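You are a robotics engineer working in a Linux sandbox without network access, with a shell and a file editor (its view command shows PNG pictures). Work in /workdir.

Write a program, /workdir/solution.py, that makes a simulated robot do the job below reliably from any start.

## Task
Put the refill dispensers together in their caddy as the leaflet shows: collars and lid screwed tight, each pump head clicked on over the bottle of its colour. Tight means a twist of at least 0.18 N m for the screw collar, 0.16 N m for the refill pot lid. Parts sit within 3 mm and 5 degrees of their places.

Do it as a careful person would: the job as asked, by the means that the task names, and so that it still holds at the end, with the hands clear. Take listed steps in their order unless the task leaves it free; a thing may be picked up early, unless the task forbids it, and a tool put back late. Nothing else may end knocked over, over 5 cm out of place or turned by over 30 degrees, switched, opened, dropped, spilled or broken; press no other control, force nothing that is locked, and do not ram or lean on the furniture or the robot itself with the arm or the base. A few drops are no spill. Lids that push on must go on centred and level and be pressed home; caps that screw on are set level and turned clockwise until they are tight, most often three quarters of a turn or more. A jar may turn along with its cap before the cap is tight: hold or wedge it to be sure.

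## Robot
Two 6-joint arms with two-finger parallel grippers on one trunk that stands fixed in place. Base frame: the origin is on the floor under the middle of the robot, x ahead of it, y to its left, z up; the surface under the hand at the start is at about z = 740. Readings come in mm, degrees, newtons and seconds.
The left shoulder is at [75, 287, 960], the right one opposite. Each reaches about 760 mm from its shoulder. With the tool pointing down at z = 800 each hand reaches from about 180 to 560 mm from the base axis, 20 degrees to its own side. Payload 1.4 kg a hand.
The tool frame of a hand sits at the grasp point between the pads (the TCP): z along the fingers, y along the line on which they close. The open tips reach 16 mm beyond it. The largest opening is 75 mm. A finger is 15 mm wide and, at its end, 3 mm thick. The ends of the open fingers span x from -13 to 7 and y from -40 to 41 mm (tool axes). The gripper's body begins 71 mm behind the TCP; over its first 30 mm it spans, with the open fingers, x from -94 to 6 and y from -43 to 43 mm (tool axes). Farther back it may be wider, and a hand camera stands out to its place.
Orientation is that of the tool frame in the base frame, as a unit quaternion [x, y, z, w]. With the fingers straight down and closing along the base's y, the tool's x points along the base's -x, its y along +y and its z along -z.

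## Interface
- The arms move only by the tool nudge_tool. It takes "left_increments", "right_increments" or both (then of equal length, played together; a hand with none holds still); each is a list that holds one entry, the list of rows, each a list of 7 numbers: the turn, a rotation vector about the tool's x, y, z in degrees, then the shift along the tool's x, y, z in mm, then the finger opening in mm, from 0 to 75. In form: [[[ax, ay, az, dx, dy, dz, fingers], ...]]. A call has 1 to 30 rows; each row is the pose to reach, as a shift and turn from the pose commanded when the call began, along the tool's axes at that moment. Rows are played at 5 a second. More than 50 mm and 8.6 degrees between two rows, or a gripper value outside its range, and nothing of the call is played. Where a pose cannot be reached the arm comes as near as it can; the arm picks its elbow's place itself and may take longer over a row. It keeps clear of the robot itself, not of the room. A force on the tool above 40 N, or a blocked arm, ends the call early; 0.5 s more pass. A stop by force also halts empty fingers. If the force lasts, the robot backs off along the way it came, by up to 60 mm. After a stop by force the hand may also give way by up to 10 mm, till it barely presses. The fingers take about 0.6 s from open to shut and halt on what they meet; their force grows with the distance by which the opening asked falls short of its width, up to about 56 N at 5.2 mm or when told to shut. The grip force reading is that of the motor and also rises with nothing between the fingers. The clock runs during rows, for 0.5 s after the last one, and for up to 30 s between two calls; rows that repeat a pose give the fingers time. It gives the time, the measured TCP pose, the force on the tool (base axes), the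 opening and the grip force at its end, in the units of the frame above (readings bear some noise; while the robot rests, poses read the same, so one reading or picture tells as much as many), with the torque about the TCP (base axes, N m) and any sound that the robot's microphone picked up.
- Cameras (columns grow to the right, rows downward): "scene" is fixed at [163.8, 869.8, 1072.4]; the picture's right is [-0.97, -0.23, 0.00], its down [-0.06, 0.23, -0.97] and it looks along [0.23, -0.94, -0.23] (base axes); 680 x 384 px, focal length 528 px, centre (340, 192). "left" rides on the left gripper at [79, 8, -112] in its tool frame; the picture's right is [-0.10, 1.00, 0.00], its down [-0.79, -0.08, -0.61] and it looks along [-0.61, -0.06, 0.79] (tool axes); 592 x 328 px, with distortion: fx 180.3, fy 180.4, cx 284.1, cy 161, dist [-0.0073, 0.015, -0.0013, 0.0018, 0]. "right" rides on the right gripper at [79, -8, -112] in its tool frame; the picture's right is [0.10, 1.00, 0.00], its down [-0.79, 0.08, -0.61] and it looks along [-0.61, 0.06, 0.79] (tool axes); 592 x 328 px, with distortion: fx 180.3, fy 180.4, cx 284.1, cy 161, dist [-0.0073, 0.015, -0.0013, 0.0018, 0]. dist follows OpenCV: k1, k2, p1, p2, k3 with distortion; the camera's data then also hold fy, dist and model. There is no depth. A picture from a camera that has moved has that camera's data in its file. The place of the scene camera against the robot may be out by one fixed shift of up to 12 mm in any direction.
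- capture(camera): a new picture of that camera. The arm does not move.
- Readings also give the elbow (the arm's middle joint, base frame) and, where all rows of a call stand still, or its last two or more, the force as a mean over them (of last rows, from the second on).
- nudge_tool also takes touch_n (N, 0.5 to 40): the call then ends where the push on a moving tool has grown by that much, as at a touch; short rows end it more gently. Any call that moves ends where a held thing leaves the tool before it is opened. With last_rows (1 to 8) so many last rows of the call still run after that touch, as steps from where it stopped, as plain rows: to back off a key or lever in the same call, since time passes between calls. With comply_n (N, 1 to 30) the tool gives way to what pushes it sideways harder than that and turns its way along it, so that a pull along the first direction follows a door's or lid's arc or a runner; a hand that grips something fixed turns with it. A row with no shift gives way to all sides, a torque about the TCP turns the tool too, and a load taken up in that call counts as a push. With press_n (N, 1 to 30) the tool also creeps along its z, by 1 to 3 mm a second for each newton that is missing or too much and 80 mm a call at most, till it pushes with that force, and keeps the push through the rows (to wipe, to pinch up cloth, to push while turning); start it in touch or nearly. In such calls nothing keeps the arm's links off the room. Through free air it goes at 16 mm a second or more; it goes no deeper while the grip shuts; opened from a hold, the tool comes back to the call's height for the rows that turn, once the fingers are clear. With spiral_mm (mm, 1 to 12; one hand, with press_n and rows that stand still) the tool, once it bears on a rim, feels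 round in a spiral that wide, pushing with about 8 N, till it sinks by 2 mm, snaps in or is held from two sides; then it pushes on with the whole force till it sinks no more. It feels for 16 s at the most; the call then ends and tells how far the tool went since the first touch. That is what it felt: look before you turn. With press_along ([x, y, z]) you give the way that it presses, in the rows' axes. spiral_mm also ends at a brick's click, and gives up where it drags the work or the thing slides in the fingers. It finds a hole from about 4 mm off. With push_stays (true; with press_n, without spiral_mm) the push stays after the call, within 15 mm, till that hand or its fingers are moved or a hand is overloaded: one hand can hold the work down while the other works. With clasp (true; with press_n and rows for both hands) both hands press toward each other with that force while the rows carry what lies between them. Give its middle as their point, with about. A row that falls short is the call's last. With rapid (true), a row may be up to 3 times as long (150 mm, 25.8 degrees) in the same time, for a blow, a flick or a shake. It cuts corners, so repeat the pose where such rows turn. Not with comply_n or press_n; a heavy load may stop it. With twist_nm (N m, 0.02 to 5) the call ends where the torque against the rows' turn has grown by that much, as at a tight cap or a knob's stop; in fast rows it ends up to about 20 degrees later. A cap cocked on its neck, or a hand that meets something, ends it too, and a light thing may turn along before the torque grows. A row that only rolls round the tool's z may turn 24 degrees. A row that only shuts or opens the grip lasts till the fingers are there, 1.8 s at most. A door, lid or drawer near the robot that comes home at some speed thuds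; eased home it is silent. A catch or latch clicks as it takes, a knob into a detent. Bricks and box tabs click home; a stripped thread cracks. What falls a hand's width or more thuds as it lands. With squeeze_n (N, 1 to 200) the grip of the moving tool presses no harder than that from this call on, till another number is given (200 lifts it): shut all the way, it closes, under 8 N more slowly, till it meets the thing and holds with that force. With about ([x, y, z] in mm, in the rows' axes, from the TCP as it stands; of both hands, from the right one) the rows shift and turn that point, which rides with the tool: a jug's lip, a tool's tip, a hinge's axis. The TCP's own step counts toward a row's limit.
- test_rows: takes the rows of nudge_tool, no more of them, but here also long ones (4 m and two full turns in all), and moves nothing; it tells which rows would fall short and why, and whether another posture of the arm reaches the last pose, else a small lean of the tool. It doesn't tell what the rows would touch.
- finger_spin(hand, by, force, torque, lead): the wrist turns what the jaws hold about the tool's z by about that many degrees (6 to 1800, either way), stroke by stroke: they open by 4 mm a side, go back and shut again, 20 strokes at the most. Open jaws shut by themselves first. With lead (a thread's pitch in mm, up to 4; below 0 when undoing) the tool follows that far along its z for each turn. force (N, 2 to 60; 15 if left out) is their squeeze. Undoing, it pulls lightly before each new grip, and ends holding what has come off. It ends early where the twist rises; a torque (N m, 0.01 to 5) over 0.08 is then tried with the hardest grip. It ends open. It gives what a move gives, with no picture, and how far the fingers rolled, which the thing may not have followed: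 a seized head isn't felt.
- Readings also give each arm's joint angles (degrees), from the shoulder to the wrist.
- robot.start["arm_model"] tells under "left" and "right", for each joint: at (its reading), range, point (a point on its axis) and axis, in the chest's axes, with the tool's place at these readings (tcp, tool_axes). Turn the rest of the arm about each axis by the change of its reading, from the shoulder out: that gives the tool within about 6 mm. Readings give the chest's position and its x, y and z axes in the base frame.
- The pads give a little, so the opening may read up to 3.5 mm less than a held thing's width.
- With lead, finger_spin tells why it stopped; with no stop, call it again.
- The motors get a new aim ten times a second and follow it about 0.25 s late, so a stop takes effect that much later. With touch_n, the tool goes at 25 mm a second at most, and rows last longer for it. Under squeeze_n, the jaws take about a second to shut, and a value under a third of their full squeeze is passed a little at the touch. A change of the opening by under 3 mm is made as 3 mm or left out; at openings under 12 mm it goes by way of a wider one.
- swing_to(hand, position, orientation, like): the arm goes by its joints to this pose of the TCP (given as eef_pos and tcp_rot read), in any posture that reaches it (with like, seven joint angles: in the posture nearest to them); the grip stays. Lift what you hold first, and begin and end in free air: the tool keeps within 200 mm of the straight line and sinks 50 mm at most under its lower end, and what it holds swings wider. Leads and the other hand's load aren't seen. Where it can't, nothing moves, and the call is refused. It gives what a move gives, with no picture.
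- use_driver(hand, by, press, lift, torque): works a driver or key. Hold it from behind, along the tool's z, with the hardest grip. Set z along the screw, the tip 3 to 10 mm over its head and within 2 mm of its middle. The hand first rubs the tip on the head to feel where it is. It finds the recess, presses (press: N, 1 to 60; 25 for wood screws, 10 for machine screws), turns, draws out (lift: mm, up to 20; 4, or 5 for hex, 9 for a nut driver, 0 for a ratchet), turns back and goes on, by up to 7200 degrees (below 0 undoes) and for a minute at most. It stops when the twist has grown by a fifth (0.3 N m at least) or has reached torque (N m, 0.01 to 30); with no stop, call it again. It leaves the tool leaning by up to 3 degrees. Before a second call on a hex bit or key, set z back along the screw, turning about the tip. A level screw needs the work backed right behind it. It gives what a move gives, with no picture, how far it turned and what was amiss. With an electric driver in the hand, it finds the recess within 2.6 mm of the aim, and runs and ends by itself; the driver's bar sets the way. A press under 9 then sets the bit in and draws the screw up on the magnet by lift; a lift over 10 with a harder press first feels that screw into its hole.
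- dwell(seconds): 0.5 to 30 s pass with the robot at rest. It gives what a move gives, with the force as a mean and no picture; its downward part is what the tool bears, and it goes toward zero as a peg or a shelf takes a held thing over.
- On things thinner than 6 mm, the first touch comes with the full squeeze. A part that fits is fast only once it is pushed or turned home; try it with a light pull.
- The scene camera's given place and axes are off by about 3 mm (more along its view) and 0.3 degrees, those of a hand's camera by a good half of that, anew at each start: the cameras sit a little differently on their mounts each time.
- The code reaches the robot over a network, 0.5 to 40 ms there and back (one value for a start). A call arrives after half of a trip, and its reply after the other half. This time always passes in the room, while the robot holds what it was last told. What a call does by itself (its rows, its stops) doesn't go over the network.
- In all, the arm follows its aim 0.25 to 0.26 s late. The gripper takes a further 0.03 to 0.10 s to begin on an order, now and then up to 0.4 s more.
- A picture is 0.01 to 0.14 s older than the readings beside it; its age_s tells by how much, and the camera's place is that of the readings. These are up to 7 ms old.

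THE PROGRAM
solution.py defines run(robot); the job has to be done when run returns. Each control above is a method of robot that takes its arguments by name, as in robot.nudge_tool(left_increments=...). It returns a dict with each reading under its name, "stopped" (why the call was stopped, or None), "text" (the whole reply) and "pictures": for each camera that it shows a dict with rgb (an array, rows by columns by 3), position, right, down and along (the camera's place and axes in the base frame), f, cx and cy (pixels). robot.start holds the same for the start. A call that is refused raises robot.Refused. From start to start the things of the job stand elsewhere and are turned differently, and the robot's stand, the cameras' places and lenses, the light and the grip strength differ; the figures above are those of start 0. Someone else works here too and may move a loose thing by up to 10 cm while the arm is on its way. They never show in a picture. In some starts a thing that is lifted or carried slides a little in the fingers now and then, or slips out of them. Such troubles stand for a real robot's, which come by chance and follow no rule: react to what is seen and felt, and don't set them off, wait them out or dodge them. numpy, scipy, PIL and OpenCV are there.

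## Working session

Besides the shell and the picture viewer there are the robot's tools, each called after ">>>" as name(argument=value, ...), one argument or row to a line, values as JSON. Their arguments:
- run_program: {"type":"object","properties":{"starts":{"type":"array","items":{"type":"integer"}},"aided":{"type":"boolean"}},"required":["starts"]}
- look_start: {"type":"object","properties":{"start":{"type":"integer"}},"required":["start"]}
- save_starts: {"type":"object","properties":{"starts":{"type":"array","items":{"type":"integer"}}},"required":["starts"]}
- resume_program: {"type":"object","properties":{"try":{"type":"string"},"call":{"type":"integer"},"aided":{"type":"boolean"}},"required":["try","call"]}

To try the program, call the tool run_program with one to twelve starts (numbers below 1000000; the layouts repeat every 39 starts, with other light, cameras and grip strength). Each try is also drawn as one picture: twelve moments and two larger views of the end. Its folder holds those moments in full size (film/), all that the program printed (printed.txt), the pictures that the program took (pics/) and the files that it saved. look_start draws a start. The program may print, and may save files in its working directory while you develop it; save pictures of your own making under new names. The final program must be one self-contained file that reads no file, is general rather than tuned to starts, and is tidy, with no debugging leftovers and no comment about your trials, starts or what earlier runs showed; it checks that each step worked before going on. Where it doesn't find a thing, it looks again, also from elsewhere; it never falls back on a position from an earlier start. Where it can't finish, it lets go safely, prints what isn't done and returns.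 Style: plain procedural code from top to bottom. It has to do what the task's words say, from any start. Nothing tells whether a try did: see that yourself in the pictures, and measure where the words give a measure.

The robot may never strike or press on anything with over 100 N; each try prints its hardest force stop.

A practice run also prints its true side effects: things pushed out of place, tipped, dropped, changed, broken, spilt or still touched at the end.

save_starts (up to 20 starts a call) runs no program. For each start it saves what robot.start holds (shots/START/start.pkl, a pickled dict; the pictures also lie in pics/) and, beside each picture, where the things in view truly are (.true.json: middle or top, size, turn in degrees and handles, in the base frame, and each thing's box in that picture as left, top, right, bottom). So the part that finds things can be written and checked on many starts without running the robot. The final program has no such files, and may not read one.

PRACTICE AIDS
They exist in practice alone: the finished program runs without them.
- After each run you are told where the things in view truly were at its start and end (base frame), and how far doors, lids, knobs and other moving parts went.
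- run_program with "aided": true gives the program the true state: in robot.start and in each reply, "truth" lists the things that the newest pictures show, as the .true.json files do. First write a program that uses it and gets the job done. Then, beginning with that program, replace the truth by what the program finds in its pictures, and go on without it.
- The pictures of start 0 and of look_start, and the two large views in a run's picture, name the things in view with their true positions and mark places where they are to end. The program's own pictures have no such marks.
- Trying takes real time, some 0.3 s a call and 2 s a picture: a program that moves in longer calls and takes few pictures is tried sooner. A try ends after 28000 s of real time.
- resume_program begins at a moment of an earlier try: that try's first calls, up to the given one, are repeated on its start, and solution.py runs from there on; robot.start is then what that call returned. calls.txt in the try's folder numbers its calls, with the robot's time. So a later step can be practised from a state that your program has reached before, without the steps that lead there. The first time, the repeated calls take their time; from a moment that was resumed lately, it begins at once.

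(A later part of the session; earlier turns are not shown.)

```bash
cd /workdir; cat src/60_clear.py src/62_looking.py src/65_grips.py
```

```text
# ---------------------------------------------------------------- keeping clear

@functools.lru_cache(None)
def gripper_balls(opening):
    """Balls that make up the hand, as rows of centre and radius in the tool frame."""
    balls = []
    for z in (16, 10, 3, -4, -12, -20, -29, -38, -48, -56, -62, -70):
        front = np.interp(-z, (-16, 20, 48, 62), (-6, -42, -74, -94))
        thick = np.interp(-z, (-16, 20, 48, 62), (3, 11, 22, 26))
        thin = np.interp(-z, (20, 48), (3, thick))
        for share in np.linspace(0, 1, int((7 - front) / 12) + 2):
            for outward in (0, thick + share * (thin - thick)):
                balls += [(7 + share * (front - 7), side * (opening / 2 + outward), z, 0) for side in (-1, 1)]
    balls += [(x, y, -86, 16) for x in (-79, -56, -32, -9) for y in (-28, -9, 9, 28)]
    balls += [(-44, 0, -120, 32), (-44, 0, -166, 45), (87, 0, -123, 25)] + [(x, 0, -127, 8) for x in (5, 25, 45)]
    return np.array(balls)


@functools.lru_cache(None)
def thing_balls(kind):
    """Points on a thing's skin, in the form of gripper_balls."""
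    points = []
    for is_round, low, high in SOLIDS[kind]:
        for z in np.linspace(low[2], high[2], int((high[2] - low[2]) / 12) + 2):
            if is_round:
                points += [high[0] * heading(angle) + z * UP for angle in range(0, 360, 45)]
            else:
                xs, ys = (np.linspace(low[i], high[i], int((high[i] - low[i]) / 14) + 2) for i in (0, 1))
                points += [(x, y, z) for x in xs for y in ys[[0, -1]]] + [(x, y, z) for x in xs[[0, -1]] for y in ys]
    return np.c_[points, np.zeros(len(points))]


def placed(T, balls):
    return np.c_[apply(T, balls[:, :3]), balls[:, 3]]


def gap_to(thing, balls):
    """The least distance between balls and a thing."""
    local = (balls[:, :3] - thing.T[:3, 3]) @ thing.T[:3, :3]
    nearest = np.inf
    for is_round, low, high in SOLIDS[thing.kind]:
        out = np.abs(local - (low + high) / 2) - (high - low) / 2
        if is_round:
            out = np.c_[np.hypot(local[:, 0], local[:, 1]) - high[0], out[:, 2]]
        distance = np.linalg.norm(np.maximum(out, 0), axis=1) + np.minimum(out.max(1), 0)
        nearest = min(nearest, (distance - balls[:, 3]).min())
    return nearest


def clearance(balls, skip=()):
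    """The least distance between balls and the things that stand about, up to 40."""
    nearest = 40.0
    low, high = (balls[:, :3] - balls[:, 3:]).min(0) - nearest, (balls[:, :3] + balls[:, 3:]).max(0) + nearest
    for thing in things_of("shelf", "leaflet", "wall", "cloth", "rack", *RESTS):
        if thing.held is None and thing not in skip:
            middle, half = extent(thing.kind)
            middle, half = apply(thing.T, middle), np.abs(thing.T[:3, :3]) @ half
            if (middle + half > low).all() and (middle - half < high).all():
                nearest = min(nearest, gap_to(thing, balls))
    return nearest


def headroom(balls):
    """How far the lowest ball is over the table or a board."""
    return (balls[:, 2] - balls[:, 3] - ground_at(balls[:, :3])).min()


def hand_balls(hand):
    """The hand with what it holds."""
    balls, load = gripper_balls(round(width(hand))), S.holding[hand]
    return balls if load is None else np.vstack([balls, placed(load.held, thing_balls(load.kind))])


def drawn_in(hand, T):
    """The pose, brought toward the shoulder as far as the arm's reach asks for; or None."""
    inward = unit((shoulder(hand) - T[:3, 3]) * [1, 1, 0])
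    for distance in range(0, 160, 10):
        nearer = pose(T[:3, 3] + distance * inward, T[:3, :3])
        if joint_room(joints_at(hand, nearer)) > 3:
            return nearer
    return None


def travel(hand, goal, opening=None):
    """Takes the hand up, across and down to the goal, no higher than it must go to clear everything."""
    if S.working not in (None, hand):
        travel(S.working, parking_pose(S.working))
    S.working = hand
    start, balls = aim(hand), hand_balls(hand)
    if opening is not None:
        balls = np.vstack([balls, gripper_balls(round(opening))])
    enough = min(4, *(clearance(placed(T, balls)) - 1 for T in (start, goal)))
    is_plumb = np.abs(difference(goal, start)[[0, 1, 3, 4, 5]]).max() < 8
    ways = [(0, [S.aim[hand]], way) for way in [straight(hand, start, goal, 20)] if way and is_plumb]
    for height in () if ways else np.arange(min(start[2, 3], goal[2, 3]), 1100, 20):
        a, b = (drawn_in(hand, raised(T, max(height - T[2, 3], 0))) for T in (start, goal))
        up, down = (None, None) if a is None or b is None else (straight(hand, start, a, 25), straight(hand, b, goal, 20))
        if up and down:
            qa, qb = up[-1], joints_at(hand, b)
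            across = np.vstack([placed(tool_at(hand, q), balls) for q in np.linspace(qa, qb, 4 + int(np.abs(qb - qa).max() / 2.5))])
            ends = clearance(np.vstack([placed(tool_at(hand, q), balls) for q in up + down]))
            lack = max(17 - min(clearance(across), headroom(across)), 0) + 3 * max(enough - ends, 0)
            ways.append((lack, up, sweep(hand, qa, qb) + down))
            if lack == 0:
                break
    lack, up, onward = min(ways, key=lambda way: way[0], default=(np.inf, None, None))
    if lack > 0:
        note("  travel lacks", round(lack, 1))
    if lack > 25:
        raise Mishap("there is no free way")
    play(hand, up + onward + onward[-1:], opening, len(up) - 1)
    check_way(hand)


def stance_cost(hand, T, opening, rise, skip=(), wanted=12.0):
    """How bad it is to come down from a height to pose T and work there; infinite where it cannot be done."""
    q = joints_at(hand, T)
    room = joint_room(q)
    if room < 4 or (room := min(room, joint_room(joints_at(hand, raised(T, rise))))) < 4:
        return np.inf
    balls = placed(T, gripper_balls(round(opening)))
    column = np.vstack([balls + [0, 0, z, 0] for z in np.linspace(0, rise, int(np.ceil(rise / 15)) + 1)])
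    gap = min(clearance(column, skip), headroom(balls[balls[:, 3] > 0]))
    if gap < wanted / 4:
        return np.inf
    return (max(22 - room, 0) / 12) ** 2 + (3 * max(1 - gap / wanted, 0)) ** 2 + (q[5] / 100) ** 2
# ---------------------------------------------------------------- looking closely

def viewpoint(target, distance, skip=(), direction=None):
    """The best hand and pose for a picture of a point, if asked from a direction; and how bad they are."""
    best = np.inf, None, None
    points = target + 8 * np.vstack([np.eye(3), -np.eye(3)])
    blinds = [thing for thing in things_of("rack", *RESTS) if thing not in skip]
    hands = [hand for hand in SIDE if S.holding[hand] is None]
    for hand, yaw, pitch, lean, extra in itertools.product(hands, (0, -35, 35, -70, 70), (12, 25, 0, 38), (19, 7), (0, 35, 70)):
        R = tool_axes(bearing(target - shoulder(hand)) + yaw, pitch)
        ray = R @ rot_y(-lean) @ UP
        eye = target - (distance + extra) * ray
        cost = 0.5 * (hand != S.working) + (extra / 40) ** 2
        cost += 12 * (1 + ray @ direction) if direction is not None else (yaw / 90) ** 2 + ((pitch + lean - 30) / 25) ** 2
        T = pose(eye - R @ MOUNT[hand][:3, 3], R)
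        if cost < best[0] and (cost := cost + stance_cost(hand, T, 75, 0, wanted=35)) < best[0]:
            hidden = [is_hidden(apply(inverse(b.T), eye), apply(inverse(b.T), points), b.kind, 3) for b in blinds]
            best = min(best, (cost + 8 * np.any(hidden, 0).mean(), hand, T), key=lambda option: option[0])
    return best


def look_at(target, distance, skip=(), direction=None):
    _, hand, T = viewpoint(target, distance, skip, direction)
    if hand is None:
        raise Mishap("no hand can get a view of the place")
    travel(hand, T, 75)
    return look(hand)


def slant(angle):
    """The direction of a camera that looks down at a slant, from the robot's side or by an angle beside it."""
    return unit(UP - 0.6 * heading(angle))


def standing(thing, loose):
    """The freedoms of a thing that stands on something."""
    is_round = thing.kind in ("lid", "collar", "insert") and abs(thing.T[2, 2]) > 0.9
    return [loose, loose, 0.3, 0.1, 0.1, 0.01 if is_round else loose * (3 if thing.kind == "head" else 1)]


def refit(thing, views, spread, reaches=(4, 3, 2, 2), scatter=0.0):
    """Fits a thing anew near where it is thought to be; tells whether the views bear that out."""
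    others = [other for other in things_of("rack", *RESTS) if other is not thing]
    shifts = [np.zeros(3)] + [scatter * heading(angle) for angle in range(0, 360, 60) if scatter]
    starts = [moved(thing.T, np.r_[shift, 0, 0, yaw]) for shift in shifts for yaw in ((0, -8, 8) if thing.kind == "head" else (0,))]
    fits = [fit_edges(thing, T, views, spread, reaches, others, swell=SWELL[thing.kind]) for T in starts]
    fit = max(fits, key=lambda fit: fit.match)
    note("  refit", thing.kind, fit.count, round(fit.match, 2), round(fit.size, 3), difference(fit.T, thing.T))
    if fit.count < 12 or fit.match < (0.55 if thing.kind == "caddy" else 0.45):
        return False
    thing.T, thing.match = fit.T, fit.match
    return True


def sweeps(last):
    """Ever more pictures in which to look for a thing: round its last place, then all over the table."""
    if last is not None:
        yield [look_at(last, 300, direction=slant(angle)) for angle in (-50, 50)]
    board, tray = things_of("board")[0], things_of("tray")[0]
    sides = [(board, -1), (tray, 1)] if last is None or last[1] < 0 else [(tray, 1), (board, -1)]
    for near, side in sides:
        yield [look_at(near.T[:3, 3] + [x, side * y, 0], 270, direction=unit(UP - [0.4, 0, 0]))
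               for x, y in ((-90, 110), (150, 90), (150, -90), (-90, -110), (-60, -280), (120, -280))]


def locate(thing):
    """Finds a loose thing from close by, and looks farther round where it is not at its last place."""
    last = None if thing.T is None else centre(thing)
    distance = 190 + np.linalg.norm(extent(thing.kind)[1])
    views = [] if last is None else [look_at(last, distance, [thing])]
    if views and thing.kind == "insert" and thing.T[2, 2] > 0.9 and refit(thing, views, standing(thing, 3), scatter=4):
        return
    if views and find(thing, views, last) and thing.score > 1.5 and thing.T[2, 2] > 0.9:
        return
    for views in itertools.chain([views] if views else [], sweeps(last)):
        if find(thing, views):
            place = centre(thing)
            close = [look_at(place, distance, [thing], slant(angle)) for angle in (-45, 45)]
            if find(thing, close, place):
                return
    thing.T = None
    raise Mishap("it is not to be seen")


def follow_caddy():
    """Moves what sits in the caddy along with it."""
    for thing in S.things:
        if thing.seat is not None:
            thing.T = seat_at(*thing.seat)


def seat_at(pocket, height):
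    return S.caddy.T @ pose([POCKETS[pocket], 0, POCKET_FLOOR + height])


def locate_caddy():
    """Finds the caddy from close by, and looks farther round where it is not at its last place."""
    caddy, last = S.caddy, centre(S.caddy)
    inside = [caddy] + [thing for thing in S.things if thing.seat]
    views = [look_at(last, 260, inside)]
    found = refit(caddy, views, standing(caddy, 5), (6, 4, 3, 2, 2)) and caddy.match > 0.75
    for views in () if found else itertools.chain([views], sweeps(last)):
        sightings = [sight_caddy(view, [guess for _, guess in caddy_guesses(view)]) for view in views]
        for sighting in sorted(filter(None, sightings), key=lambda s: -s.match)[:1]:
            yaw = bearing(caddy.T[:, 0])
            caddy.T = pose([*sighting.T[:2, 3], TABLE], rot_z(yaw + wrap(bearing(sighting.T[:, 0]) - yaw, 180)))
            follow_caddy()
            found = refit(caddy, [look_at(centre(caddy), 260, inside)], standing(caddy, 5), (6, 4, 3, 2, 2))
        if found:
            break
    if not found:
        raise Mishap("the caddy is not to be seen")
    follow_caddy()


def lettering(view, side):
    """How much more fine detail the middle of a long side of the caddy has than the wood round it."""
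    along, up = np.meshgrid(np.arange(-60, 60.1, 0.5), np.arange(4, 26.1, 0.5))
    face = apply(S.caddy.T, np.stack([along, np.full_like(along, 38 * side), up], -1))
    light = np.log(sample(view.image.mean(2), project(view.lens, view.camera, face), cv2.INTER_CUBIC) + 4)
    detail = np.abs(cv2.GaussianBlur(light, (0, 0), 1.5, sigmaY=2.5) - cv2.GaussianBlur(light, (0, 0), 6, sigmaY=2.5))
    band = np.abs(up - 15) < 5
    return np.percentile(detail[band & (np.abs(along) < 26)], 75) / np.percentile(detail[np.abs(along) > 32], 75)


def find_front():
    """Tells the caddy's front by its logo, and turns its pose round where that is on the other side."""
    caddy, votes = S.caddy, []
    faces = [(side, apply(caddy.T, [0, 38 * side, 15]), unit(1.3 * side * caddy.T[:3, 1] + UP)) for side in (-1, 1)]
    side, middle, direction = min(faces, key=lambda face: viewpoint(face[1], 150, [caddy], face[2])[0])
    for turn in (0, -25, 25):
        view = look_at(middle, 150, [caddy], rot_z(turn) @ direction)
        if not refit(caddy, [view], standing(caddy, 5), (6, 4, 3, 2, 2)):
            raise Mishap("it is not where it was")
        votes.append(np.log(lettering(view, side) / 1.7))
        note("  lettering", side, np.exp(votes[-1]) * 1.7)
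        if abs(sum(votes)) > 0.35:
            break
    if (sum(votes) > 0) == (side > 0):
        caddy.T = caddy.T @ pose([0, 0, 0], rot_z(180))
# ---------------------------------------------------------------- choosing grips

# Width, height of the pads' middle over the foot, and how far that point lies beyond the TCP.
GRIP = {"bottle": (40, 60, 0), "pot": (40, 35, 7), "lid": (43.4, 10, 8), "collar": (30, 10, 8),
        "head": (18, 10, 8), "insert": (12, 94.5, 8), "caddy": (21, 23, 6)}
# From what height a thing is taken, and from what height it is put.
RISE = {"bottle": (60, 45), "pot": (50, 45), "lid": (45, 30), "collar": (45, 50), "head": (45, 30),
        "insert": (95, 100), "caddy": (45, 20)}
# After what turn about its axis a thing looks the same, as far as grips go.
PERIOD = {"bottle": 90, "pot": 90, "lid": 15, "collar": 15, "insert": 15, "head": 360, "caddy": 360}
ENDWISE = (13.5, 166.5, 193.5, 346.5)  # grips on a head from its back to the tip of its nozzle


def grips(kind):
    """The grips on a kind of thing, as the hand's yaw and pitch in the thing's frame."""
    yaws = {"caddy": (90, 270), "head": (65, 90, 115, 262, 270, 278) + ENDWISE}.get(kind, range(0, 360, PERIOD[kind]))
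    low, high = {"caddy": (7.5, 45), "insert": (-45, 60)}.get(kind, (-180, 180))
    return itertools.product(yaws, np.arange(low, high, 7.5))


def grip_width(kind, yaw):
    return 35 if yaw in ENDWISE else GRIP[kind][0]


@functools.lru_cache(None)
def grip_pose(kind, yaw, pitch):
    """The tool's pose in the frame of a thing that it grips."""
    _, height, beyond = GRIP[kind]
    R = tool_axes(yaw, pitch)
    if yaw in ENDWISE:
        return pose([0, -8.5, 13] - R @ [-4, 0, 10], R)
    return pose(height * UP - beyond * R[:, 2], R)


def sinking(T, opening):
    """By how much a pose has to be raised for the fingers to stay off the ground."""
    return max(1 - headroom(placed(T, gripper_balls(round(opening)))), 0)


def stack_at(T):
    """The things that stand on the upright axis through pose T."""
    return [thing for thing in things_of(*RESTS) if np.linalg.norm((thing.T - T)[:2, 3]) < 8]


def stances(thing, places, putting, seated=False):
    """For each hand and grip, the cheapest of the places (cost, pose) at which it can take or put the thing."""
    kind, best = thing.kind, {}
    for extra, T in places:
        skip = [thing] + (stack_at(T) if seated else []) + (things_of("rack") if kind == "insert" and T[2, 2] > 0.9 else [])
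        for yaw, pitch in grips(kind):
            P, opening = T @ grip_pose(kind, yaw, pitch), grip_width(kind, yaw) + (10 if putting else 17)
            if P[2, 2] > -0.55 or abs(P[2, 1]) > 0.1 or seated and yaw in ENDWISE:
                continue
            sink = sinking(P, opening) if P[2, 3] < TABLE + 45 else 0
            base = extra + ((180 - tilt_of(P)) / 28) ** 2 + (sink / (4 if putting else 1.7)) ** 2
            base += 1.5 * np.cos(np.radians(yaw)) ** 2 * seated + 2 * (yaw in ENDWISE)
            base += (kind == "head") * seated * (max(abs(pitch) - 15, 0) / 5) ** 2
            base += sum(5 * (np.abs(difference(P, failed)) < 15).all() for failed in thing.failed)
            for hand in SIDE:
                known = best.get((hand, yaw, pitch), (np.inf,))[0]
                if sink < (9 if putting else 4) and base < known:
                    cost = base + stance_cost(hand, raised(P, sink), opening, RISE[kind][putting], skip)
                    if cost < known:
                        best[hand, yaw, pitch] = cost, T
    return best


def link(kind, takes, puts, slack=(0,)):
    """The cheapest way to take and put with one grip; the thing may be let go askew by the slack."""
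    ends, plan = {}, SimpleNamespace(cost=np.inf)
    for ((hand, yaw, pitch), (cost, T)), askew in itertools.product(puts.items(), slack):
        key, end = (hand, yaw % PERIOD[kind], wrap(pitch + askew)), (cost + (askew / 7) ** 2, (yaw, pitch), T)
        ends[key] = min(ends.get(key, end), end, key=lambda option: option[0])
    for (hand, yaw, pitch), (cost, _) in takes.items():
        more, put, T = ends.get((hand, yaw % PERIOD[kind], pitch), (np.inf, None, None))
        if cost + more < plan.cost:
            plan = SimpleNamespace(cost=cost + more, hand=hand, take=(yaw, pitch), put=put, goal=T,
                                   turn=grip_pose(kind, *put) @ inverse(grip_pose(kind, yaw, pitch)))
    return plan


def room_map(skip):
    """For each cell of the table, how far it is to the nearest thing or edge."""
    free = S.table.astype(np.uint8)
    for thing in things_of("tray", "board", "leaflet", "wall", "rack", *RESTS):
        for points in hulls(thing.kind) if thing is not skip else ():
            cells = cv2.convexHull(np.round((apply(thing.T, points)[:, 1::-1] - [YS[0], XS[0]]) / CELL).astype(np.int32))
            cv2.drawContours(free, [cells], 0, 0, 1 if thing.kind in ("tray", "board") else -1)
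    return CELL * cv2.distanceTransform(free, cv2.DIST_L2, 5)


def room_for(kind, R, spots, room):
    """How much room a thing, turned by R, has on each of the spots."""
    points = spots[:, None] + ((thing_balls(kind)[:, :3] - middle_of(kind)) @ R.T)[:, :2]
    return sample(room, (points[..., ::-1] - [YS[0], XS[0]]) / CELL).min(1)


def free_places(thing, R, room, count):
    """Places (cost, pose) in easy reach where the thing, turned by R, has room to rest."""
    spots = np.array(list(itertools.product(range(270, 520, 15), range(-480, 481, 15))), float)
    gaps = room_for(thing.kind, R, spots, room)
    costs = (np.maximum(45 - gaps, 0) / 16) ** 2 + np.where(gaps > 9, 0, np.inf)
    costs += (np.linalg.norm(spots - centre(thing)[:2], axis=1) / 300) ** 2
    costs += np.min([((np.linalg.norm(spots - shoulder(hand)[:2], axis=1) - 350) / 70) ** 2 for hand in SIDE], 0)
    places = []
    while len(places) < count and costs.min() < np.inf:
        spot = spots[costs.argmin()]
        places.append((costs.min(), resting(thing.kind, R, spot)))
        costs[np.linalg.norm(spots - spot, axis=1) < 70] = np.inf
    return places


def plan_relay(thing, takes, puts):
    """The best move to another place on the table, from where the thing can go on or at least lies better."""
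    kind, room, best = thing.kind, room_map(thing), SimpleNamespace(total=np.inf)
    for rest in sorted(RESTS[kind], key=lambda R: -R[2, 2]):
        yaws = range(0, PERIOD[kind] if rest[2, 2] > 0.9 else 360, 30)
        places = sorted((place for yaw in yaws for place in free_places(thing, rot_z(yaw) @ rest, room, 3)), key=lambda p: p[0])
        for cost, T in places if rest[2, 2] > thing.T[2, 2] - 0.2 and rest[2, 2] < thing.T[2, 2] + 1.3 else ():
            dead_end = 40 + tilt_of(T) / 2
            if cost + 2 + dead_end * (rest[2, 2] < 0.9) * (best.total < 40) < best.total:
                plan = link(kind, takes, stances(thing, [(cost, T)], True), (0, -7.5, 7.5, -15, 15) if kind != "caddy" else (0,))
                if plan.cost < best.total:
                    plan.total = plan.cost + min(link(kind, stances(thing, [(0, T)], False), puts).cost, dead_end)
                    best = min(best, plan, key=lambda option: option.total)
    return best


def caddy_places():
    """Places (cost, pose) for the caddy at which both hands can work on it."""
    room, places = room_map(S.caddy), []
    spots = np.array(list(itertools.product(range(300, 481, 15), range(-150, 166, 15))), float)
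    for yaw in range(0, 181, 10):
        pockets = spots[:, None] + np.outer(POCKETS, heading(yaw)[:2])
        left, right = (np.linalg.norm(pockets - shoulder(hand)[:2], axis=2) for hand in SIDE)
        costs = (np.maximum(np.c_[right[:, :3] - 400, left[:, :3] - 460, left[:, 3] - 420], 0) ** 2).sum(1) / 40 ** 2
        costs += (np.maximum(320 - pockets[..., 0], 0) ** 2).sum(1) / 25 ** 2 + 2 * np.cos(np.radians(yaw)) ** 2
        gaps = room_for("caddy", rot_z(yaw), spots, room)
        costs += (np.maximum(35 - gaps, 0) / 14) ** 2
        places += [(cost, pose([*spot, TABLE], rot_z(yaw))) for cost, spot, gap in zip(costs, spots, gaps) if gap > 11]
    return sorted(places, key=lambda place: place[0])[:10]
```

```bash
cd /workdir; cat src/70_handling.py src/75_screwing.py
```

```text
# ---------------------------------------------------------------- taking and putting

SQUEEZE = {"bottle": 200, "pot": 200, "lid": 30, "collar": 30, "head": 200, "insert": 25, "caddy": 200}
WEIGHT = {"bottle": 0.8, "pot": 0.5, "lid": 0.1, "collar": 0.1, "head": 0.1, "insert": 0.1, "caddy": 1.5}


def held_pose(hand):
    return tool(hand) @ S.holding[hand].held


def measure_load(thing, views, T, before):
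    """The pose of a thing in the fingers of a tool at T; it may have slid down and tipped about their line."""
    others, swell = [other for other in things_of("rack", *RESTS) if other is not thing], SWELL[thing.kind]
    pads = pose(apply(T, [0, 0, GRIP[thing.kind][2]]), rot_z(bearing(T[:, 1]) - 90))
    tips = thing.kind in ("bottle", "pot", "insert")
    firm = fit_edges(thing, before, views, [0.15, 0.4, 0.15, 0.2, 0.2, 0.3], (2, 2), others, swell, pads)
    slid = max((fit_edges(thing, turned(raised(before, -slide), pads[:3, 3], tilt * pads[:3, 1]), views,
                          [0.15, 0.4, 2, 0.2, 2 if tips else 0.5, 0.3], (3, 2, 2), others, swell, pads)
                for slide in (0, 3, 6, 9, 12) for tilt in ((0, -4, 4) if tips else (0,))),
               key=lambda fit: fit.match - 0.006 * np.abs(difference(fit.T, before)[2:]).sum())
    drift = np.abs(difference(firm.T, before)[:3]).max()
    return slid if slid.match > max(firm.match + 0.1 - 0.15 * (drift > 1), 0.6) and slid.T[2, 3] < before[2, 3] + 1 else firm


def check_load(hand):
    """Measures anew how the held thing lies in the fingers; a thin insert is seen against three backgrounds."""
    thing, start, views = S.holding[hand], aim(hand), []
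    for aside in (-9, 9, 0) if thing.kind == "insert" else (0,):
        if views or aside:
            go(hand, start @ pose([0, aside, 0]))
        views.append(look(hand))
    for view in views:
        view.camera = views[-1].camera
    fit = measure_load(thing, views, tool(hand), held_pose(hand))
    note("  load", thing.kind, fit.count, round(fit.match, 2), round(fit.size, 3), difference(fit.T, held_pose(hand)), width(hand))
    thing.T, thing.held = fit.T, inverse(tool(hand)) @ fit.T
    return views[-1]


def shut_on(hand, expected, squeeze):
    """Shuts the fingers; opens them again where they do not hold something of the expected width."""
    opening = S.opening[hand]
    set_fingers(hand, 0, squeeze_n=squeeze)
    if not -5 < width(hand) - expected < 3:
        found = width(hand)
        set_fingers(hand, opening)
        raise Mishap(f"the fingers shut to {found:.0f} mm instead of {expected:.0f} mm")


def pick(thing, plan):
    """Comes down on a thing with two looks on the way, grips it and lifts it."""
    hand, kind, views = plan.hand, thing.kind, []
    grip, size = grip_pose(kind, *plan.take), grip_width(kind, plan.take[0])

    def over(height):
        return raised(thing.T @ grip, height + sinking(thing.T @ grip, size + 17))

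    thing.failed.append(over(0))
    travel(hand, over(45), size + 17)
    for height, reaches in ((12, (6, 4, 3, 2, 2)), (0, (4, 3, 2, 2))):
        views.append(look(hand))
        if not refit(thing, views[-1:], standing(thing, 4), reaches) or not refit(thing, views, standing(thing, 2)):
            raise Mishap("it is not where it was")
        creep(hand, over(height), 12 if height else 4)
    if settle(hand, over(0), 0.8) > 3:
        raise Mishap("the hand does not get down to it")
    shut_on(hand, size, SQUEEZE[kind])
    T = tool(hand)
    thing.T = pose(-T[:3, 1] * (inverse(T) @ thing.T @ grip)[1, 3]) @ thing.T
    refit(thing, [look(hand)], standing(thing, 1.5), scatter=1.5)
    thing.home, thing.held, thing.seat, thing.failed, S.holding[hand] = thing.T, inverse(T) @ thing.T, None, [], thing
    note("  shut", width(hand), difference(thing.held, inverse(grip)))
    S.load[hand] = lead_for(hand, S.q[hand], UP * WEIGHT[kind], np.zeros(3))
    shift(hand, UP * (92 if kind == "insert" and thing.T[2, 2] > 0.9 else 25), pace=12)
    if kind != "insert":
        check_load(hand)


def empty(hand):
    thing = S.holding[hand]
    thing.T = held_pose(hand)
    thing.held, S.holding[hand], S.load[hand] = None, None, np.zeros(6)


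def withdraw(hand, height):
    """Lifts the hand straight up, as far as the arm's reach lets it."""
    for rise in range(int(height), 0, -5):
        if straight(hand, aim(hand), raised(tool(hand), rise)):
            go(hand, raised(tool(hand), rise), pace=12)
            return


def let_go(hand, rise=45):
    opening = min(width(hand) + 12, 75)
    empty(hand)
    set_fingers(hand, opening)
    withdraw(hand, rise)


def bear(hand, T, force, radii=(0, 0), turns=0.0):
    """Pushes the held thing down with a force at its pose T, circling from one radius to the other."""
    held, rows = S.holding[hand].held, []
    shares = np.linspace(0, 1, int(7 * turns))
    offsets = [np.interp(s, (0, 1), radii) * heading(360 * turns * s) for s in shares] + [np.zeros(3)] * 3
    for offset in offsets:
        q = joints_at(hand, moved(T @ inverse(held), np.r_[offset, 0, 0, 0]))
        if joint_room(q) < 0:
            raise Mishap("a pose is out of reach")
        rows.append(q + S.load[hand] + lead_for(hand, q, -UP * force, held[:3, 3]))
    play(hand, filled(hand, rows, 5, 1.2))


def relax(hand):
    """Takes a push off slowly."""
    play(hand, filled(hand, [S.q[hand] + S.load[hand]] * 2, 8, 2))


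def hold_at(hand, T, tolerance=0.6):
    """Brings the held thing to pose T; tells whether it has got there."""
    held = S.holding[hand].held
    return settle(hand, T @ inverse(held), tolerance, held[:3, 3]) < 3


def set_down(hand, T, rest):
    """Puts the held thing on the table at pose T, from which it settles into the resting pose."""
    thing = S.holding[hand]
    T = resting(thing.kind, T[:3, :3], apply(rest, middle_of(thing.kind)))
    travel(hand, raised(T, 22) @ inverse(thing.held))
    check_load(hand)
    T = raised(T, sinking(T @ inverse(thing.held), width(hand) + 12))
    creep(hand, raised(T, 1) @ inverse(thing.held))
    bear(hand, T, 1 + WEIGHT[thing.kind])
    let_go(hand, 60)
    thing.T = rest


def fetch(thing, goals, seated):
    """Takes a thing up so that it can be put at one of the goals; where no grip does, it is moved on the table first."""
    for _ in range(4):
        locate_caddy() if thing is S.caddy else locate(thing)
        takes, puts = stances(thing, [(0, thing.T)], False), stances(thing, goals(), True, seated)
        plan = link(thing.kind, takes, puts)
        relay = plan_relay(thing, takes, puts) if plan.cost > 14 and takes else SimpleNamespace(total=np.inf)
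        note(" plan", thing.kind, thing.colour, centre(thing), round(tilt_of(thing.T)), round(bearing(thing.T[:, 0])), len(takes), len(puts),
             [(round(p.cost, 1), p.hand, p.take, p.put, p.goal[:3, 3]) for p in (plan, relay) if hasattr(p, "hand")], relay.total)
        if plan.cost < relay.total + 6:
            pick(thing, plan)
            return plan
        if relay.total == np.inf:
            break
        pick(thing, relay)
        set_down(relay.hand, relay.goal @ relay.turn, relay.goal)
    raise Mishap("no grip takes it there")


def put_aside(hand):
    """Puts the held thing on a free spot of the table, or an insert back into the rack."""
    thing = S.holding[hand]
    if thing.kind == "insert" and thing.home[2, 2] > 0.9:
        base = raised(thing.home, -REST["insert"])
        travel(hand, raised(base, HOVER["insert"][0]) @ inverse(thing.held))
        if not (descend(hand, base) and hold_at(hand, raised(base, CATCH["insert"] + 3)) and feel_in(hand, base)):
            raise Mishap("it does not go back into the rack")
        let_go(hand)
        return
    thing.T, room = held_pose(hand), room_map(thing)
    places = [(cost + stance_cost(hand, T @ inverse(thing.held), width(hand) + 12, RISE[thing.kind][1]), T)
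              for yaw in range(0, 360, 45) for cost, T in free_places(thing, rot_z(yaw) @ thing.home[:3, :3], room, 3)]
    cost, T = min(places, key=lambda place: place[0], default=(np.inf, None))
    if cost == np.inf:
        raise Mishap("there is no place to put it")
    set_down(hand, T, T)


def rack_places():
    return [things_of("rack")[0].T @ pose([along, 0, 10]) for along in RACK_HOLES]


def recover():
    """Gets the hands empty and clear after a mishap; tells whether they are."""
    try:
        for hand in sorted(SIDE, key=lambda hand: hand != S.working):
            thing = S.holding[hand]
            if thing is not None and width(hand) < 3:
                empty(hand)
                thing.T = resting(thing.kind, RESTS[thing.kind][0], centre(thing))
            if hand == S.working:
                relax(hand)
                if S.holding[hand] is None and S.opening[hand] == 0:
                    set_fingers(hand, min(width(hand) + 12, 75))
                withdraw(hand, 50 if S.holding[hand] is None else RISE[thing.kind][1])
            if S.holding[hand] is not None:
                put_aside(hand)
    except Mishap as mishap:
        print(f"getting clear: {mishap}")
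        return False
    return True
# ---------------------------------------------------------------- screwing

LEAD = 3.0
TIGHT = 0.29  # N m, well above what is asked for and well below what strips a thread


def stroke_range(hand, cap, pitch):
    """The longest run of grip yaws, in the cap's frame, over which the hand can turn it."""
    outward = bearing(cap.T[:3, 3] - shoulder(hand)) - bearing(cap.T[:, 0])
    runs = [[]]
    for yaw in outward + np.arange(-105, 106, 7.5):
        if stance_cost(hand, cap.T @ grip_pose(cap.kind, yaw, pitch), GRIP[cap.kind][0] + 11, 16, stack_at(cap.T)) < 2.5:
            runs[-1].append(yaw)
        else:
            runs.append([])
    run = max(runs, key=len) or [0]
    return run[0], run[-1]


def best_strokes(cap):
    """The hand and pitch that turn the cap farthest in one stroke, and the yaws at the stroke's ends."""
    options = [(hand, pitch, *stroke_range(hand, cap, pitch)) for hand in SIDE for pitch in (0, 8, 15, 22, 30)]
    hand, pitch, last, first = max(options, key=lambda o: min(o[3] - o[2], 150) - 1.5 * o[1] + 20 * (o[0] == S.working) - 200 * (o[3] - o[2] < 20))
    if first - last < 20:
        raise Mishap("no hand can turn it there")
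    return hand, pitch, last, first


def arc(hand, cap, pitch, start, end, step, force=0.0):
    """The joints that take the hand round the cap's axis between two yaws, pushing down with a force."""
    rows = []
    for yaw in np.linspace(start, end, int(abs(end - start) / step) + 2)[1:]:
        grip = grip_pose(cap.kind, yaw, pitch)
        q = joints_at(hand, raised(cap.T @ grip, 1.5))
        rows.append(q + lead_for(hand, q, -UP * force, inverse(grip)[:3, 3]))
    return rows


def yaw_on(hand, cap, near):
    """The hand's yaw in the cap's frame."""
    return near + wrap(bearing((inverse(cap.T) @ tool(hand))[:, 1]) - 90 - near)


def twist_of(hand):
    """The clockwise twist with which the hand turns, without the joints' friction."""
    return S.reading[hand + "_ft_torque"][2] - 0.04


def tighten(hand, cap, pitch, yaw, last):
    """Turns on in small steps, pressing down so that the caddy stays; tells whether the cap got tight."""
    firm = 0
    while yaw - 4 > last - 8 and firm < 2:
        rows = arc(hand, cap, pitch, yaw, yaw - 3.6, 1.5, 7.0)
        play(hand, rows + rows[-1:])
        yaw = yaw_on(hand, cap, yaw)
        note("   tighten", round(yaw, 1), round(twist_of(hand), 2), S.reading[hand + "_ft_torque"])
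        firm = firm + 1 if twist_of(hand) > TIGHT else 0
    return firm == 2


def screw(cap):
    """Turns a cap that sits on its neck clockwise, stroke by stroke, till it is tight."""
    hand, pitch, last, first = best_strokes(cap)
    note("  strokes", hand, pitch, round(last), round(first))
    size, turn, tight = GRIP[cap.kind][0], 0.0, False
    travel(hand, raised(cap.T @ grip_pose(cap.kind, first, pitch), 30), size + 11)
    sight_pocket(look(hand), cap.seat[0])
    while not tight:
        if turn > 1400:
            raise Mishap("it turns without getting tight")
        settle(hand, raised(cap.T @ grip_pose(cap.kind, first, pitch), 1.5), 1.0, tries=3)
        shut_on(hand, size, 45)
        rows = arc(hand, cap, pitch, first, last, 7 if turn < 400 else 4, 2.5)
        stopped = play(hand, rows + rows[-1:], twist_nm=0.15)
        yaw = yaw_on(hand, cap, (first + last) / 2)
        note("  stroke", round(turn + first - yaw), stopped, round(twist_of(hand), 2), difference(tool(hand), cap.T @ grip_pose(cap.kind, yaw, pitch))[:3], width(hand))
        if stopped or twist_of(hand) > 0.15:
            tight = tighten(hand, cap, pitch, yaw, last)
            yaw = yaw_on(hand, cap, yaw)
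        turn += first - yaw
        height = max(cap.seat[1] - LEAD * (first - yaw) / 360, HOME[cap.kind])
        cap.T, cap.seat = raised(cap.T, height - cap.seat[1]), (cap.seat[0], height)
        relax(hand)
        set_fingers(hand, size + 11)
        if not tight:
            play(hand, arc(hand, cap, pitch, yaw, first, 8))
    withdraw(hand, 45)
```

```bash
cd /workdir; cat src/80_job.py; cat dev/dbg.py dev/x_full.py dev/build.py
```

```text
# ---------------------------------------------------------------- the job

COLOURS = ("green", "blue", "pink", "gold")  # of the jars, pocket by pocket
# Heights of a part's foot over the pocket's floor: where it may catch, where it comes to rest, and where it ends.
CATCH = {"bottle": 22, "pot": 22, "insert": 32, "collar": 95, "lid": 56, "head": 122.5}
REST = {"bottle": 0, "pot": 0, "insert": 14, "collar": 88, "lid": 50, "head": 119}
HOME = {"bottle": 0, "pot": 0, "insert": 14, "collar": 82, "lid": 45, "head": 114}
# The heights at which it halts on its way down, and the force with which it is felt in.
HOVER = {"bottle": (47, 27), "pot": (47, 27), "insert": (114, 102, 83, 38), "collar": (138, 126, 112),
         "lid": (78, 62), "head": (147, 129)}
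FEEL = {"bottle": 4.5, "pot": 4.5, "insert": 2.5, "collar": 3.5, "lid": 3.5, "head": 2.5}
# Where it is tried in turn, along the camera's view and across it.
TRIALS = ((0, 0), (2.5, 0), (-2.5, 0), (0, 2.2), (0, -2.2), (4.5, 0), (-4.5, 0))


def parts_in(pocket):
    return [thing for thing in S.things if thing.seat is not None and thing.seat[0] == pocket]


def sight_pocket(view, pocket):
    """Measures where the caddy and the jar in a pocket stand; gives the pose of that jar's foot or of the pocket."""
    seen = refit(S.caddy, [view], standing(S.caddy, 3))
    follow_caddy()
    axis = seat_at(pocket, 0)
    for jar in parts_in(pocket):
        if jar.kind in ("bottle", "pot") and refit(jar, [view], standing(jar, 1)):
            axis[:2, 3], seen = jar.T[:2, 3], seen or jar.match > 0.6
    if not seen:
        raise Mishap("the caddy is not where it was")
    for part in parts_in(pocket):
        part.T = raised(axis, part.seat[1])
    return axis


def height_over(hand, base):
    return held_pose(hand)[2, 3] - base[2, 3]


def bring_over(hand, pocket, turn):
    """Holds a part high over its pocket, and has the caddy looked for where it is not below."""
    thing = S.holding[hand]
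    tops = [part.seat[1] + 2 * middle_of(part.kind)[2] for part in S.things if part.seat is not None]
    for _ in range(3):
        high = drawn_in(hand, seat_at(pocket, max(HOVER[thing.kind][0], max(tops, default=0) + 10)) @ turn @ inverse(thing.held))
        if high is None:
            raise Mishap("the caddy is out of reach")
        travel(hand, high)
        if refit(S.caddy, [look(hand)], standing(S.caddy, 4), (6, 4, 3, 2, 2)):
            break
        locate_caddy()
    follow_caddy()


def descend(hand, base):
    """Lowers the held part to just over where it may catch; tells whether nothing has held it up."""
    return all(hold_at(hand, raised(base, height), 1.2) for height in HOVER[S.holding[hand].kind][1:])


def feel_in(hand, base):
    """Lowers the held part, circling where it catches; tells whether it has come to rest in its place."""
    kind = S.holding[hand].kind
    catch, rest, force = CATCH[kind], REST[kind], FEEL[kind]
    through = catch - min(3.5, (catch - rest) / 2)
    bear(hand, raised(base, catch - 2), force - 1.5)
    note("  touch", difference(held_pose(hand), base))
    for radii in ((0.5, 2.5), (2.5, 4.5)):
        bear(hand, raised(base, catch), force, radii, 3)
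        note("  wiggle", difference(held_pose(hand), base))
        if height_over(hand, base) < through:
            break
    height = through + 1
    while rest + 1 < height_over(hand, base) < height - 1:
        height = height_over(hand, base)
        bear(hand, pose([*held_pose(hand)[:2, 3], base[2, 3] + max(height - 6, rest)], base[:3, :3]), force - 0.5, (1, 1), 1)
        note("  down", difference(held_pose(hand), base))
    return height_over(hand, base) < min(rest + 6, through)


def press_on(hand, base):
    """Sets the held head on its stem and presses where it sinks; tells whether it has snapped on."""
    touch = raised(base, CATCH["head"] - 2)
    bear(hand, touch, 1.5)
    note("  touch", difference(held_pose(hand), base))
    top = height_over(hand, base)
    bear(hand, touch, FEEL["head"], (0.5, 2.5), 3)
    note("  wiggle", difference(held_pose(hand), base))
    for force in (8, 13, 17, 21):
        bear(hand, pose([*held_pose(hand)[:2, 3], base[2, 3] + REST["head"]], base[:3, :3]), force)
        note("  press", force, difference(held_pose(hand), base), "snap" in S.reading["text"])
        sunk = top - height_over(hand, base)
        if "snap" in S.reading["text"] or force < 20 and sunk > 8.5:
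            return True
        if sunk < 0.17 * force:
            break
    return False


def check_seat(thing, pocket, height):
    """Looks, if need be also from elsewhere, whether a part sits at this height in its pocket; gives its turn there."""
    thing.seat = pocket, height
    follow_caddy()
    for angle in (None, 0, 50):
        view = look(S.working) if angle is None else look_at(centre(thing), 170, parts_in(pocket), slant(angle))
        sight_pocket(view, pocket)
        seat = thing.T
        seen = refit(thing, [view], [0.5, 0.5, 3, 1, 1, standing(thing, 2)[5]]) and thing.match > 0.55
        miss, thing.T = difference(thing.T, seat), seat
        note("  seat", seen, miss)
        if seen and abs(miss[2]) < 5:
            return miss[5]
    thing.seat = None
    raise Mishap("it does not sit in its place")


def place_caddy():
    """Stands the caddy where both hands can work on it."""
    if not S.front_known:
        locate_caddy()
        find_front()
        S.front_known = True
    plan = fetch(S.caddy, caddy_places, False)
    set_down(plan.hand, plan.goal, plan.goal)
    locate_caddy()


def put_in(thing, pocket):
    """Puts a jar into its pocket, an insert into its bottle, a cap on its neck or a head on its stem."""
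    kind = thing.kind
    plan = fetch(thing, lambda: [(0, seat_at(pocket, REST[kind]))], True)
    hand = plan.hand
    bring_over(hand, pocket, plan.turn)
    for ahead, aside in TRIALS:
        travel(hand, seat_at(pocket, HOVER[kind][0]) @ plan.turn @ inverse(thing.held))
        base = sight_pocket(check_load(hand), pocket) @ plan.turn
        if descend(hand, base):
            base = sight_pocket(look(hand) if kind == "insert" else check_load(hand), pocket) @ plan.turn
            base = pose(rot_z(bearing(tool(hand)[:, 1]) - 90) @ [ahead, aside, 0]) @ base
            hold_at(hand, raised(base, CATCH[kind] + 3))
            note("  hover", difference(held_pose(hand), base))
            if press_on(hand, base) if kind == "head" else feel_in(hand, base):
                break
        relax(hand)
        withdraw(hand, HOVER[kind][0] - height_over(hand, base))
    else:
        raise Mishap("it does not go in")
    relax(hand)
    thing.seat = pocket, (HOME if kind == "head" else REST)[kind]
    let_go(hand, 55 if kind == "bottle" else 40)


def set_in(thing, pocket):
    """Puts a part in its place unless it is there already, and checks it; gives its turn against that place."""
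    if thing.seat is None:
        put_in(thing, pocket)
    return check_seat(thing, *thing.seat)


def screw_on(cap, pocket):
    set_in(cap, pocket)
    screw(cap)
    check_seat(cap, pocket, HOME[cap.kind])


def click_on(head, pocket):
    """Clicks a head on and turns it till its nozzle points to the caddy's front."""
    for _ in range(4):
        askew = set_in(head, pocket)
        if abs(askew) < 2.5:
            return
        options = stances(head, [(0, head.T)], True, True)
        if not options:
            break
        hand, *grip = min(options, key=lambda option: options[option][0] + 2 * (option[0] != S.working))
        straight_on = raised(head.T @ grip_pose("head", *grip), 1)
        as_it_is = turned(straight_on, head.T[:3, 3], askew * UP)
        travel(hand, raised(as_it_is, 25), 30)
        settle(hand, as_it_is, 0.8)
        shut_on(hand, GRIP["head"][0], 15)
        creep(hand, turned(tool(hand), head.T[:3, 3], -askew * UP))
        relax(hand)
        set_fingers(hand, 30)
        withdraw(hand, 40)
    raise Mishap("its nozzle does not point to the front")


def next_of(kind, colour=None):
    """A part of this kind that is not yet in the caddy; one whose place is known comes first."""
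    loose = [thing for thing in S.things if thing.kind == kind and colour in (None, thing.colour) and thing.seat is None]
    return min(loose, key=lambda thing: np.inf if thing.T is None else thing.T[0, 3])


def look_round():
    """Calibrates the arms and finds the furniture and the parts."""
    views, T = learn_the_arms()
    learn_wood(views)
    S.caddy = new_thing("caddy", T)
    find_furniture(views)
    for T in rack_places():
        new_thing("insert", T, "white")
    for kind, colour in ([("bottle", colour) for colour in COLOURS[:3]] + [(kind, "gold") for kind in ("pot", "lid") + 3 * ("collar",)]
                         + [("head", colour) for colour in COLOURS[:3]]):
        find(new_thing(kind, None, colour), views)


def stand_back():
    """Lets go of what a hand still holds, as low over the table as it can, and parks the hands."""
    for hand in SIDE:
        thing = S.holding[hand]
        if thing is not None:
            thing.T = held_pose(hand)
            for _, T in free_places(thing, thing.T[:3, :3], room_map(thing), 1):
                set_down(hand, T, T)
    if S.working is not None:
        travel(S.working, parking_pose(S.working))


def achieve(what, step, *arguments):
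    """Tries a step till it has worked, getting clear after each mishap; tells whether it has."""
    note("STEP", what)
    for S.attempt in range(6):
        try:
            if S.attempt and S.front_known:
                locate_caddy()
            step(*arguments)
            return True
        except Mishap as mishap:
            print(f"{what}: {mishap}")
        if not any(recover() for _ in range(3)):
            break
    return False


def run(robot):
    begin(robot)
    jars = (("pot", 3), ("bottle", 0), ("bottle", 1), ("bottle", 2))
    steps = [(f"the {COLOURS[pocket]} {kind} into its pocket", set_in, kind, COLOURS[pocket], pocket) for kind, pocket in jars]
    steps += [(f"an insert into the {COLOURS[pocket]} bottle", set_in, "insert", None, pocket) for pocket in range(3)]
    steps += [(f"a collar on the {COLOURS[pocket]} bottle", screw_on, "collar", None, pocket) for pocket in range(3)]
    steps += [(f"the {COLOURS[pocket]} head on its bottle", click_on, "head", COLOURS[pocket], pocket) for pocket in range(3)]
    steps += [("the lid on the pot", screw_on, "lid", None, 3)]
    left = [what for what, *_ in steps]
    if achieve("looking round", look_round) and achieve("the caddy to a handy place", place_caddy):
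        for what, step, kind, colour, pocket in steps:
            if not achieve(what, step, next_of(kind, colour), pocket):
                break
            left.remove(what)
    achieve("the hands clear", stand_back)
    print("Not done: " + "; ".join(left) if left else "All done.")
import pickle, time
LOG=[]; TRUTH={}
class Spy:
    def __init__(s,robot): s.r=robot; s.start=robot.start; s.Refused=robot.Refused; s.note(robot.start)
    def note(s,r):
        for t in r.get('truth',[]) or []:
            k=t['name']
            if k in('pump insert','screw collar','pump head'):
                TRUTH[k]=[u for u in TRUTH.get(k,[]) if np.linalg.norm(np.subtract(u['centre'],t['centre']))>15]+[t]
            else: TRUTH[k]=[t]
    def __getattr__(s,name):
        def f(**k):
            r=getattr(s.r,name)(**k); s.note(r)
            LOG.append(dict(call=name,args=k,**{a:({c:{u:v for u,v in p.items() if u!='rgb'} for c,p in b.items()} if a=='pictures' else b) for a,b in r.items()},things=[(t.number,t.kind,t.colour,None if t.T is None else t.T.copy(),t.held,t.seat) for t in S.things if t.kind in RESTS] if name=='capture' else None,q={h:S.q[h]+S.slack[h] for h in S.q},opening=dict(S.opening),n=len(LOG)+1)); return r
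        return f
def dump(**k):
    pickle.dump(dict(start={k:v for k,v in S.robot.start.items() if k!='pictures'},log=LOG,errors=getattr(S,'errors',None),truth=TRUTH,**k),open('log.pkl','wb'))
def truth_pose(t):
    return pose([t['centre'][0],t['centre'][1],t['foot_top_z'][0]],rot_z(t['yaw']))
np.set_printoptions(precision=2, suppress=True, linewidth=200)
def checkpoint(tag=''):
    n=len(LOG)+getattr(S,'calls0',0); d={k:v for k,v in vars(S).items() if k not in('robot','reading')}; d['calls0']=n
    pickle.dump(d,open(f'state_{n}.pkl','wb')); print('== checkpoint',n,tag,round(time.process_time()))
def restore(robot,run,n):
    begin(Spy(robot)); vars(S).update(pickle.load(open(f'/workdir/runs/{run}/state_{n}.pkl','rb')))
    global NUMBERS; NUMBERS=itertools.count(1000)
import builtins, traceback
_lines=[]
def print(*w):
    s=f'[{len(LOG)}] '+' '.join(str(x) for x in w).replace('np.float64','').replace('array','')
    open('full.txt','a').write(s+'\n')
    if not str(w[0]).startswith((' ','STEP','calib','==')): builtins.print(s[:200])
def note(*w):
    if w[0]=='STEP': checkpoint(w[1])
    print(*w)
    if w[0] in('  refit','  load','  shut','  seat') and LOG[-1].get('truth'):
        pass
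_run=run
def run(robot):
    try: _run(Spy(robot))
    except Exception: print('CRASH',traceback.format_exc()[-900:]); builtins.print(traceback.format_exc()[-700:])
    finally: dump(things=S.things)
"""build.py [extra files...] : solution.py = src/*.py + extras"""
import glob,sys
out=''.join(open(f).read().rstrip('\n')+'\n\n\n' for f in sorted(glob.glob('/workdir/src/*.py'))+sys.argv[1:]).rstrip('\n')+'\n'
compile(out,'solution.py','exec'); open('/workdir/solution.py','w').write(out); print(len(out.split('\n')),'lines')
```

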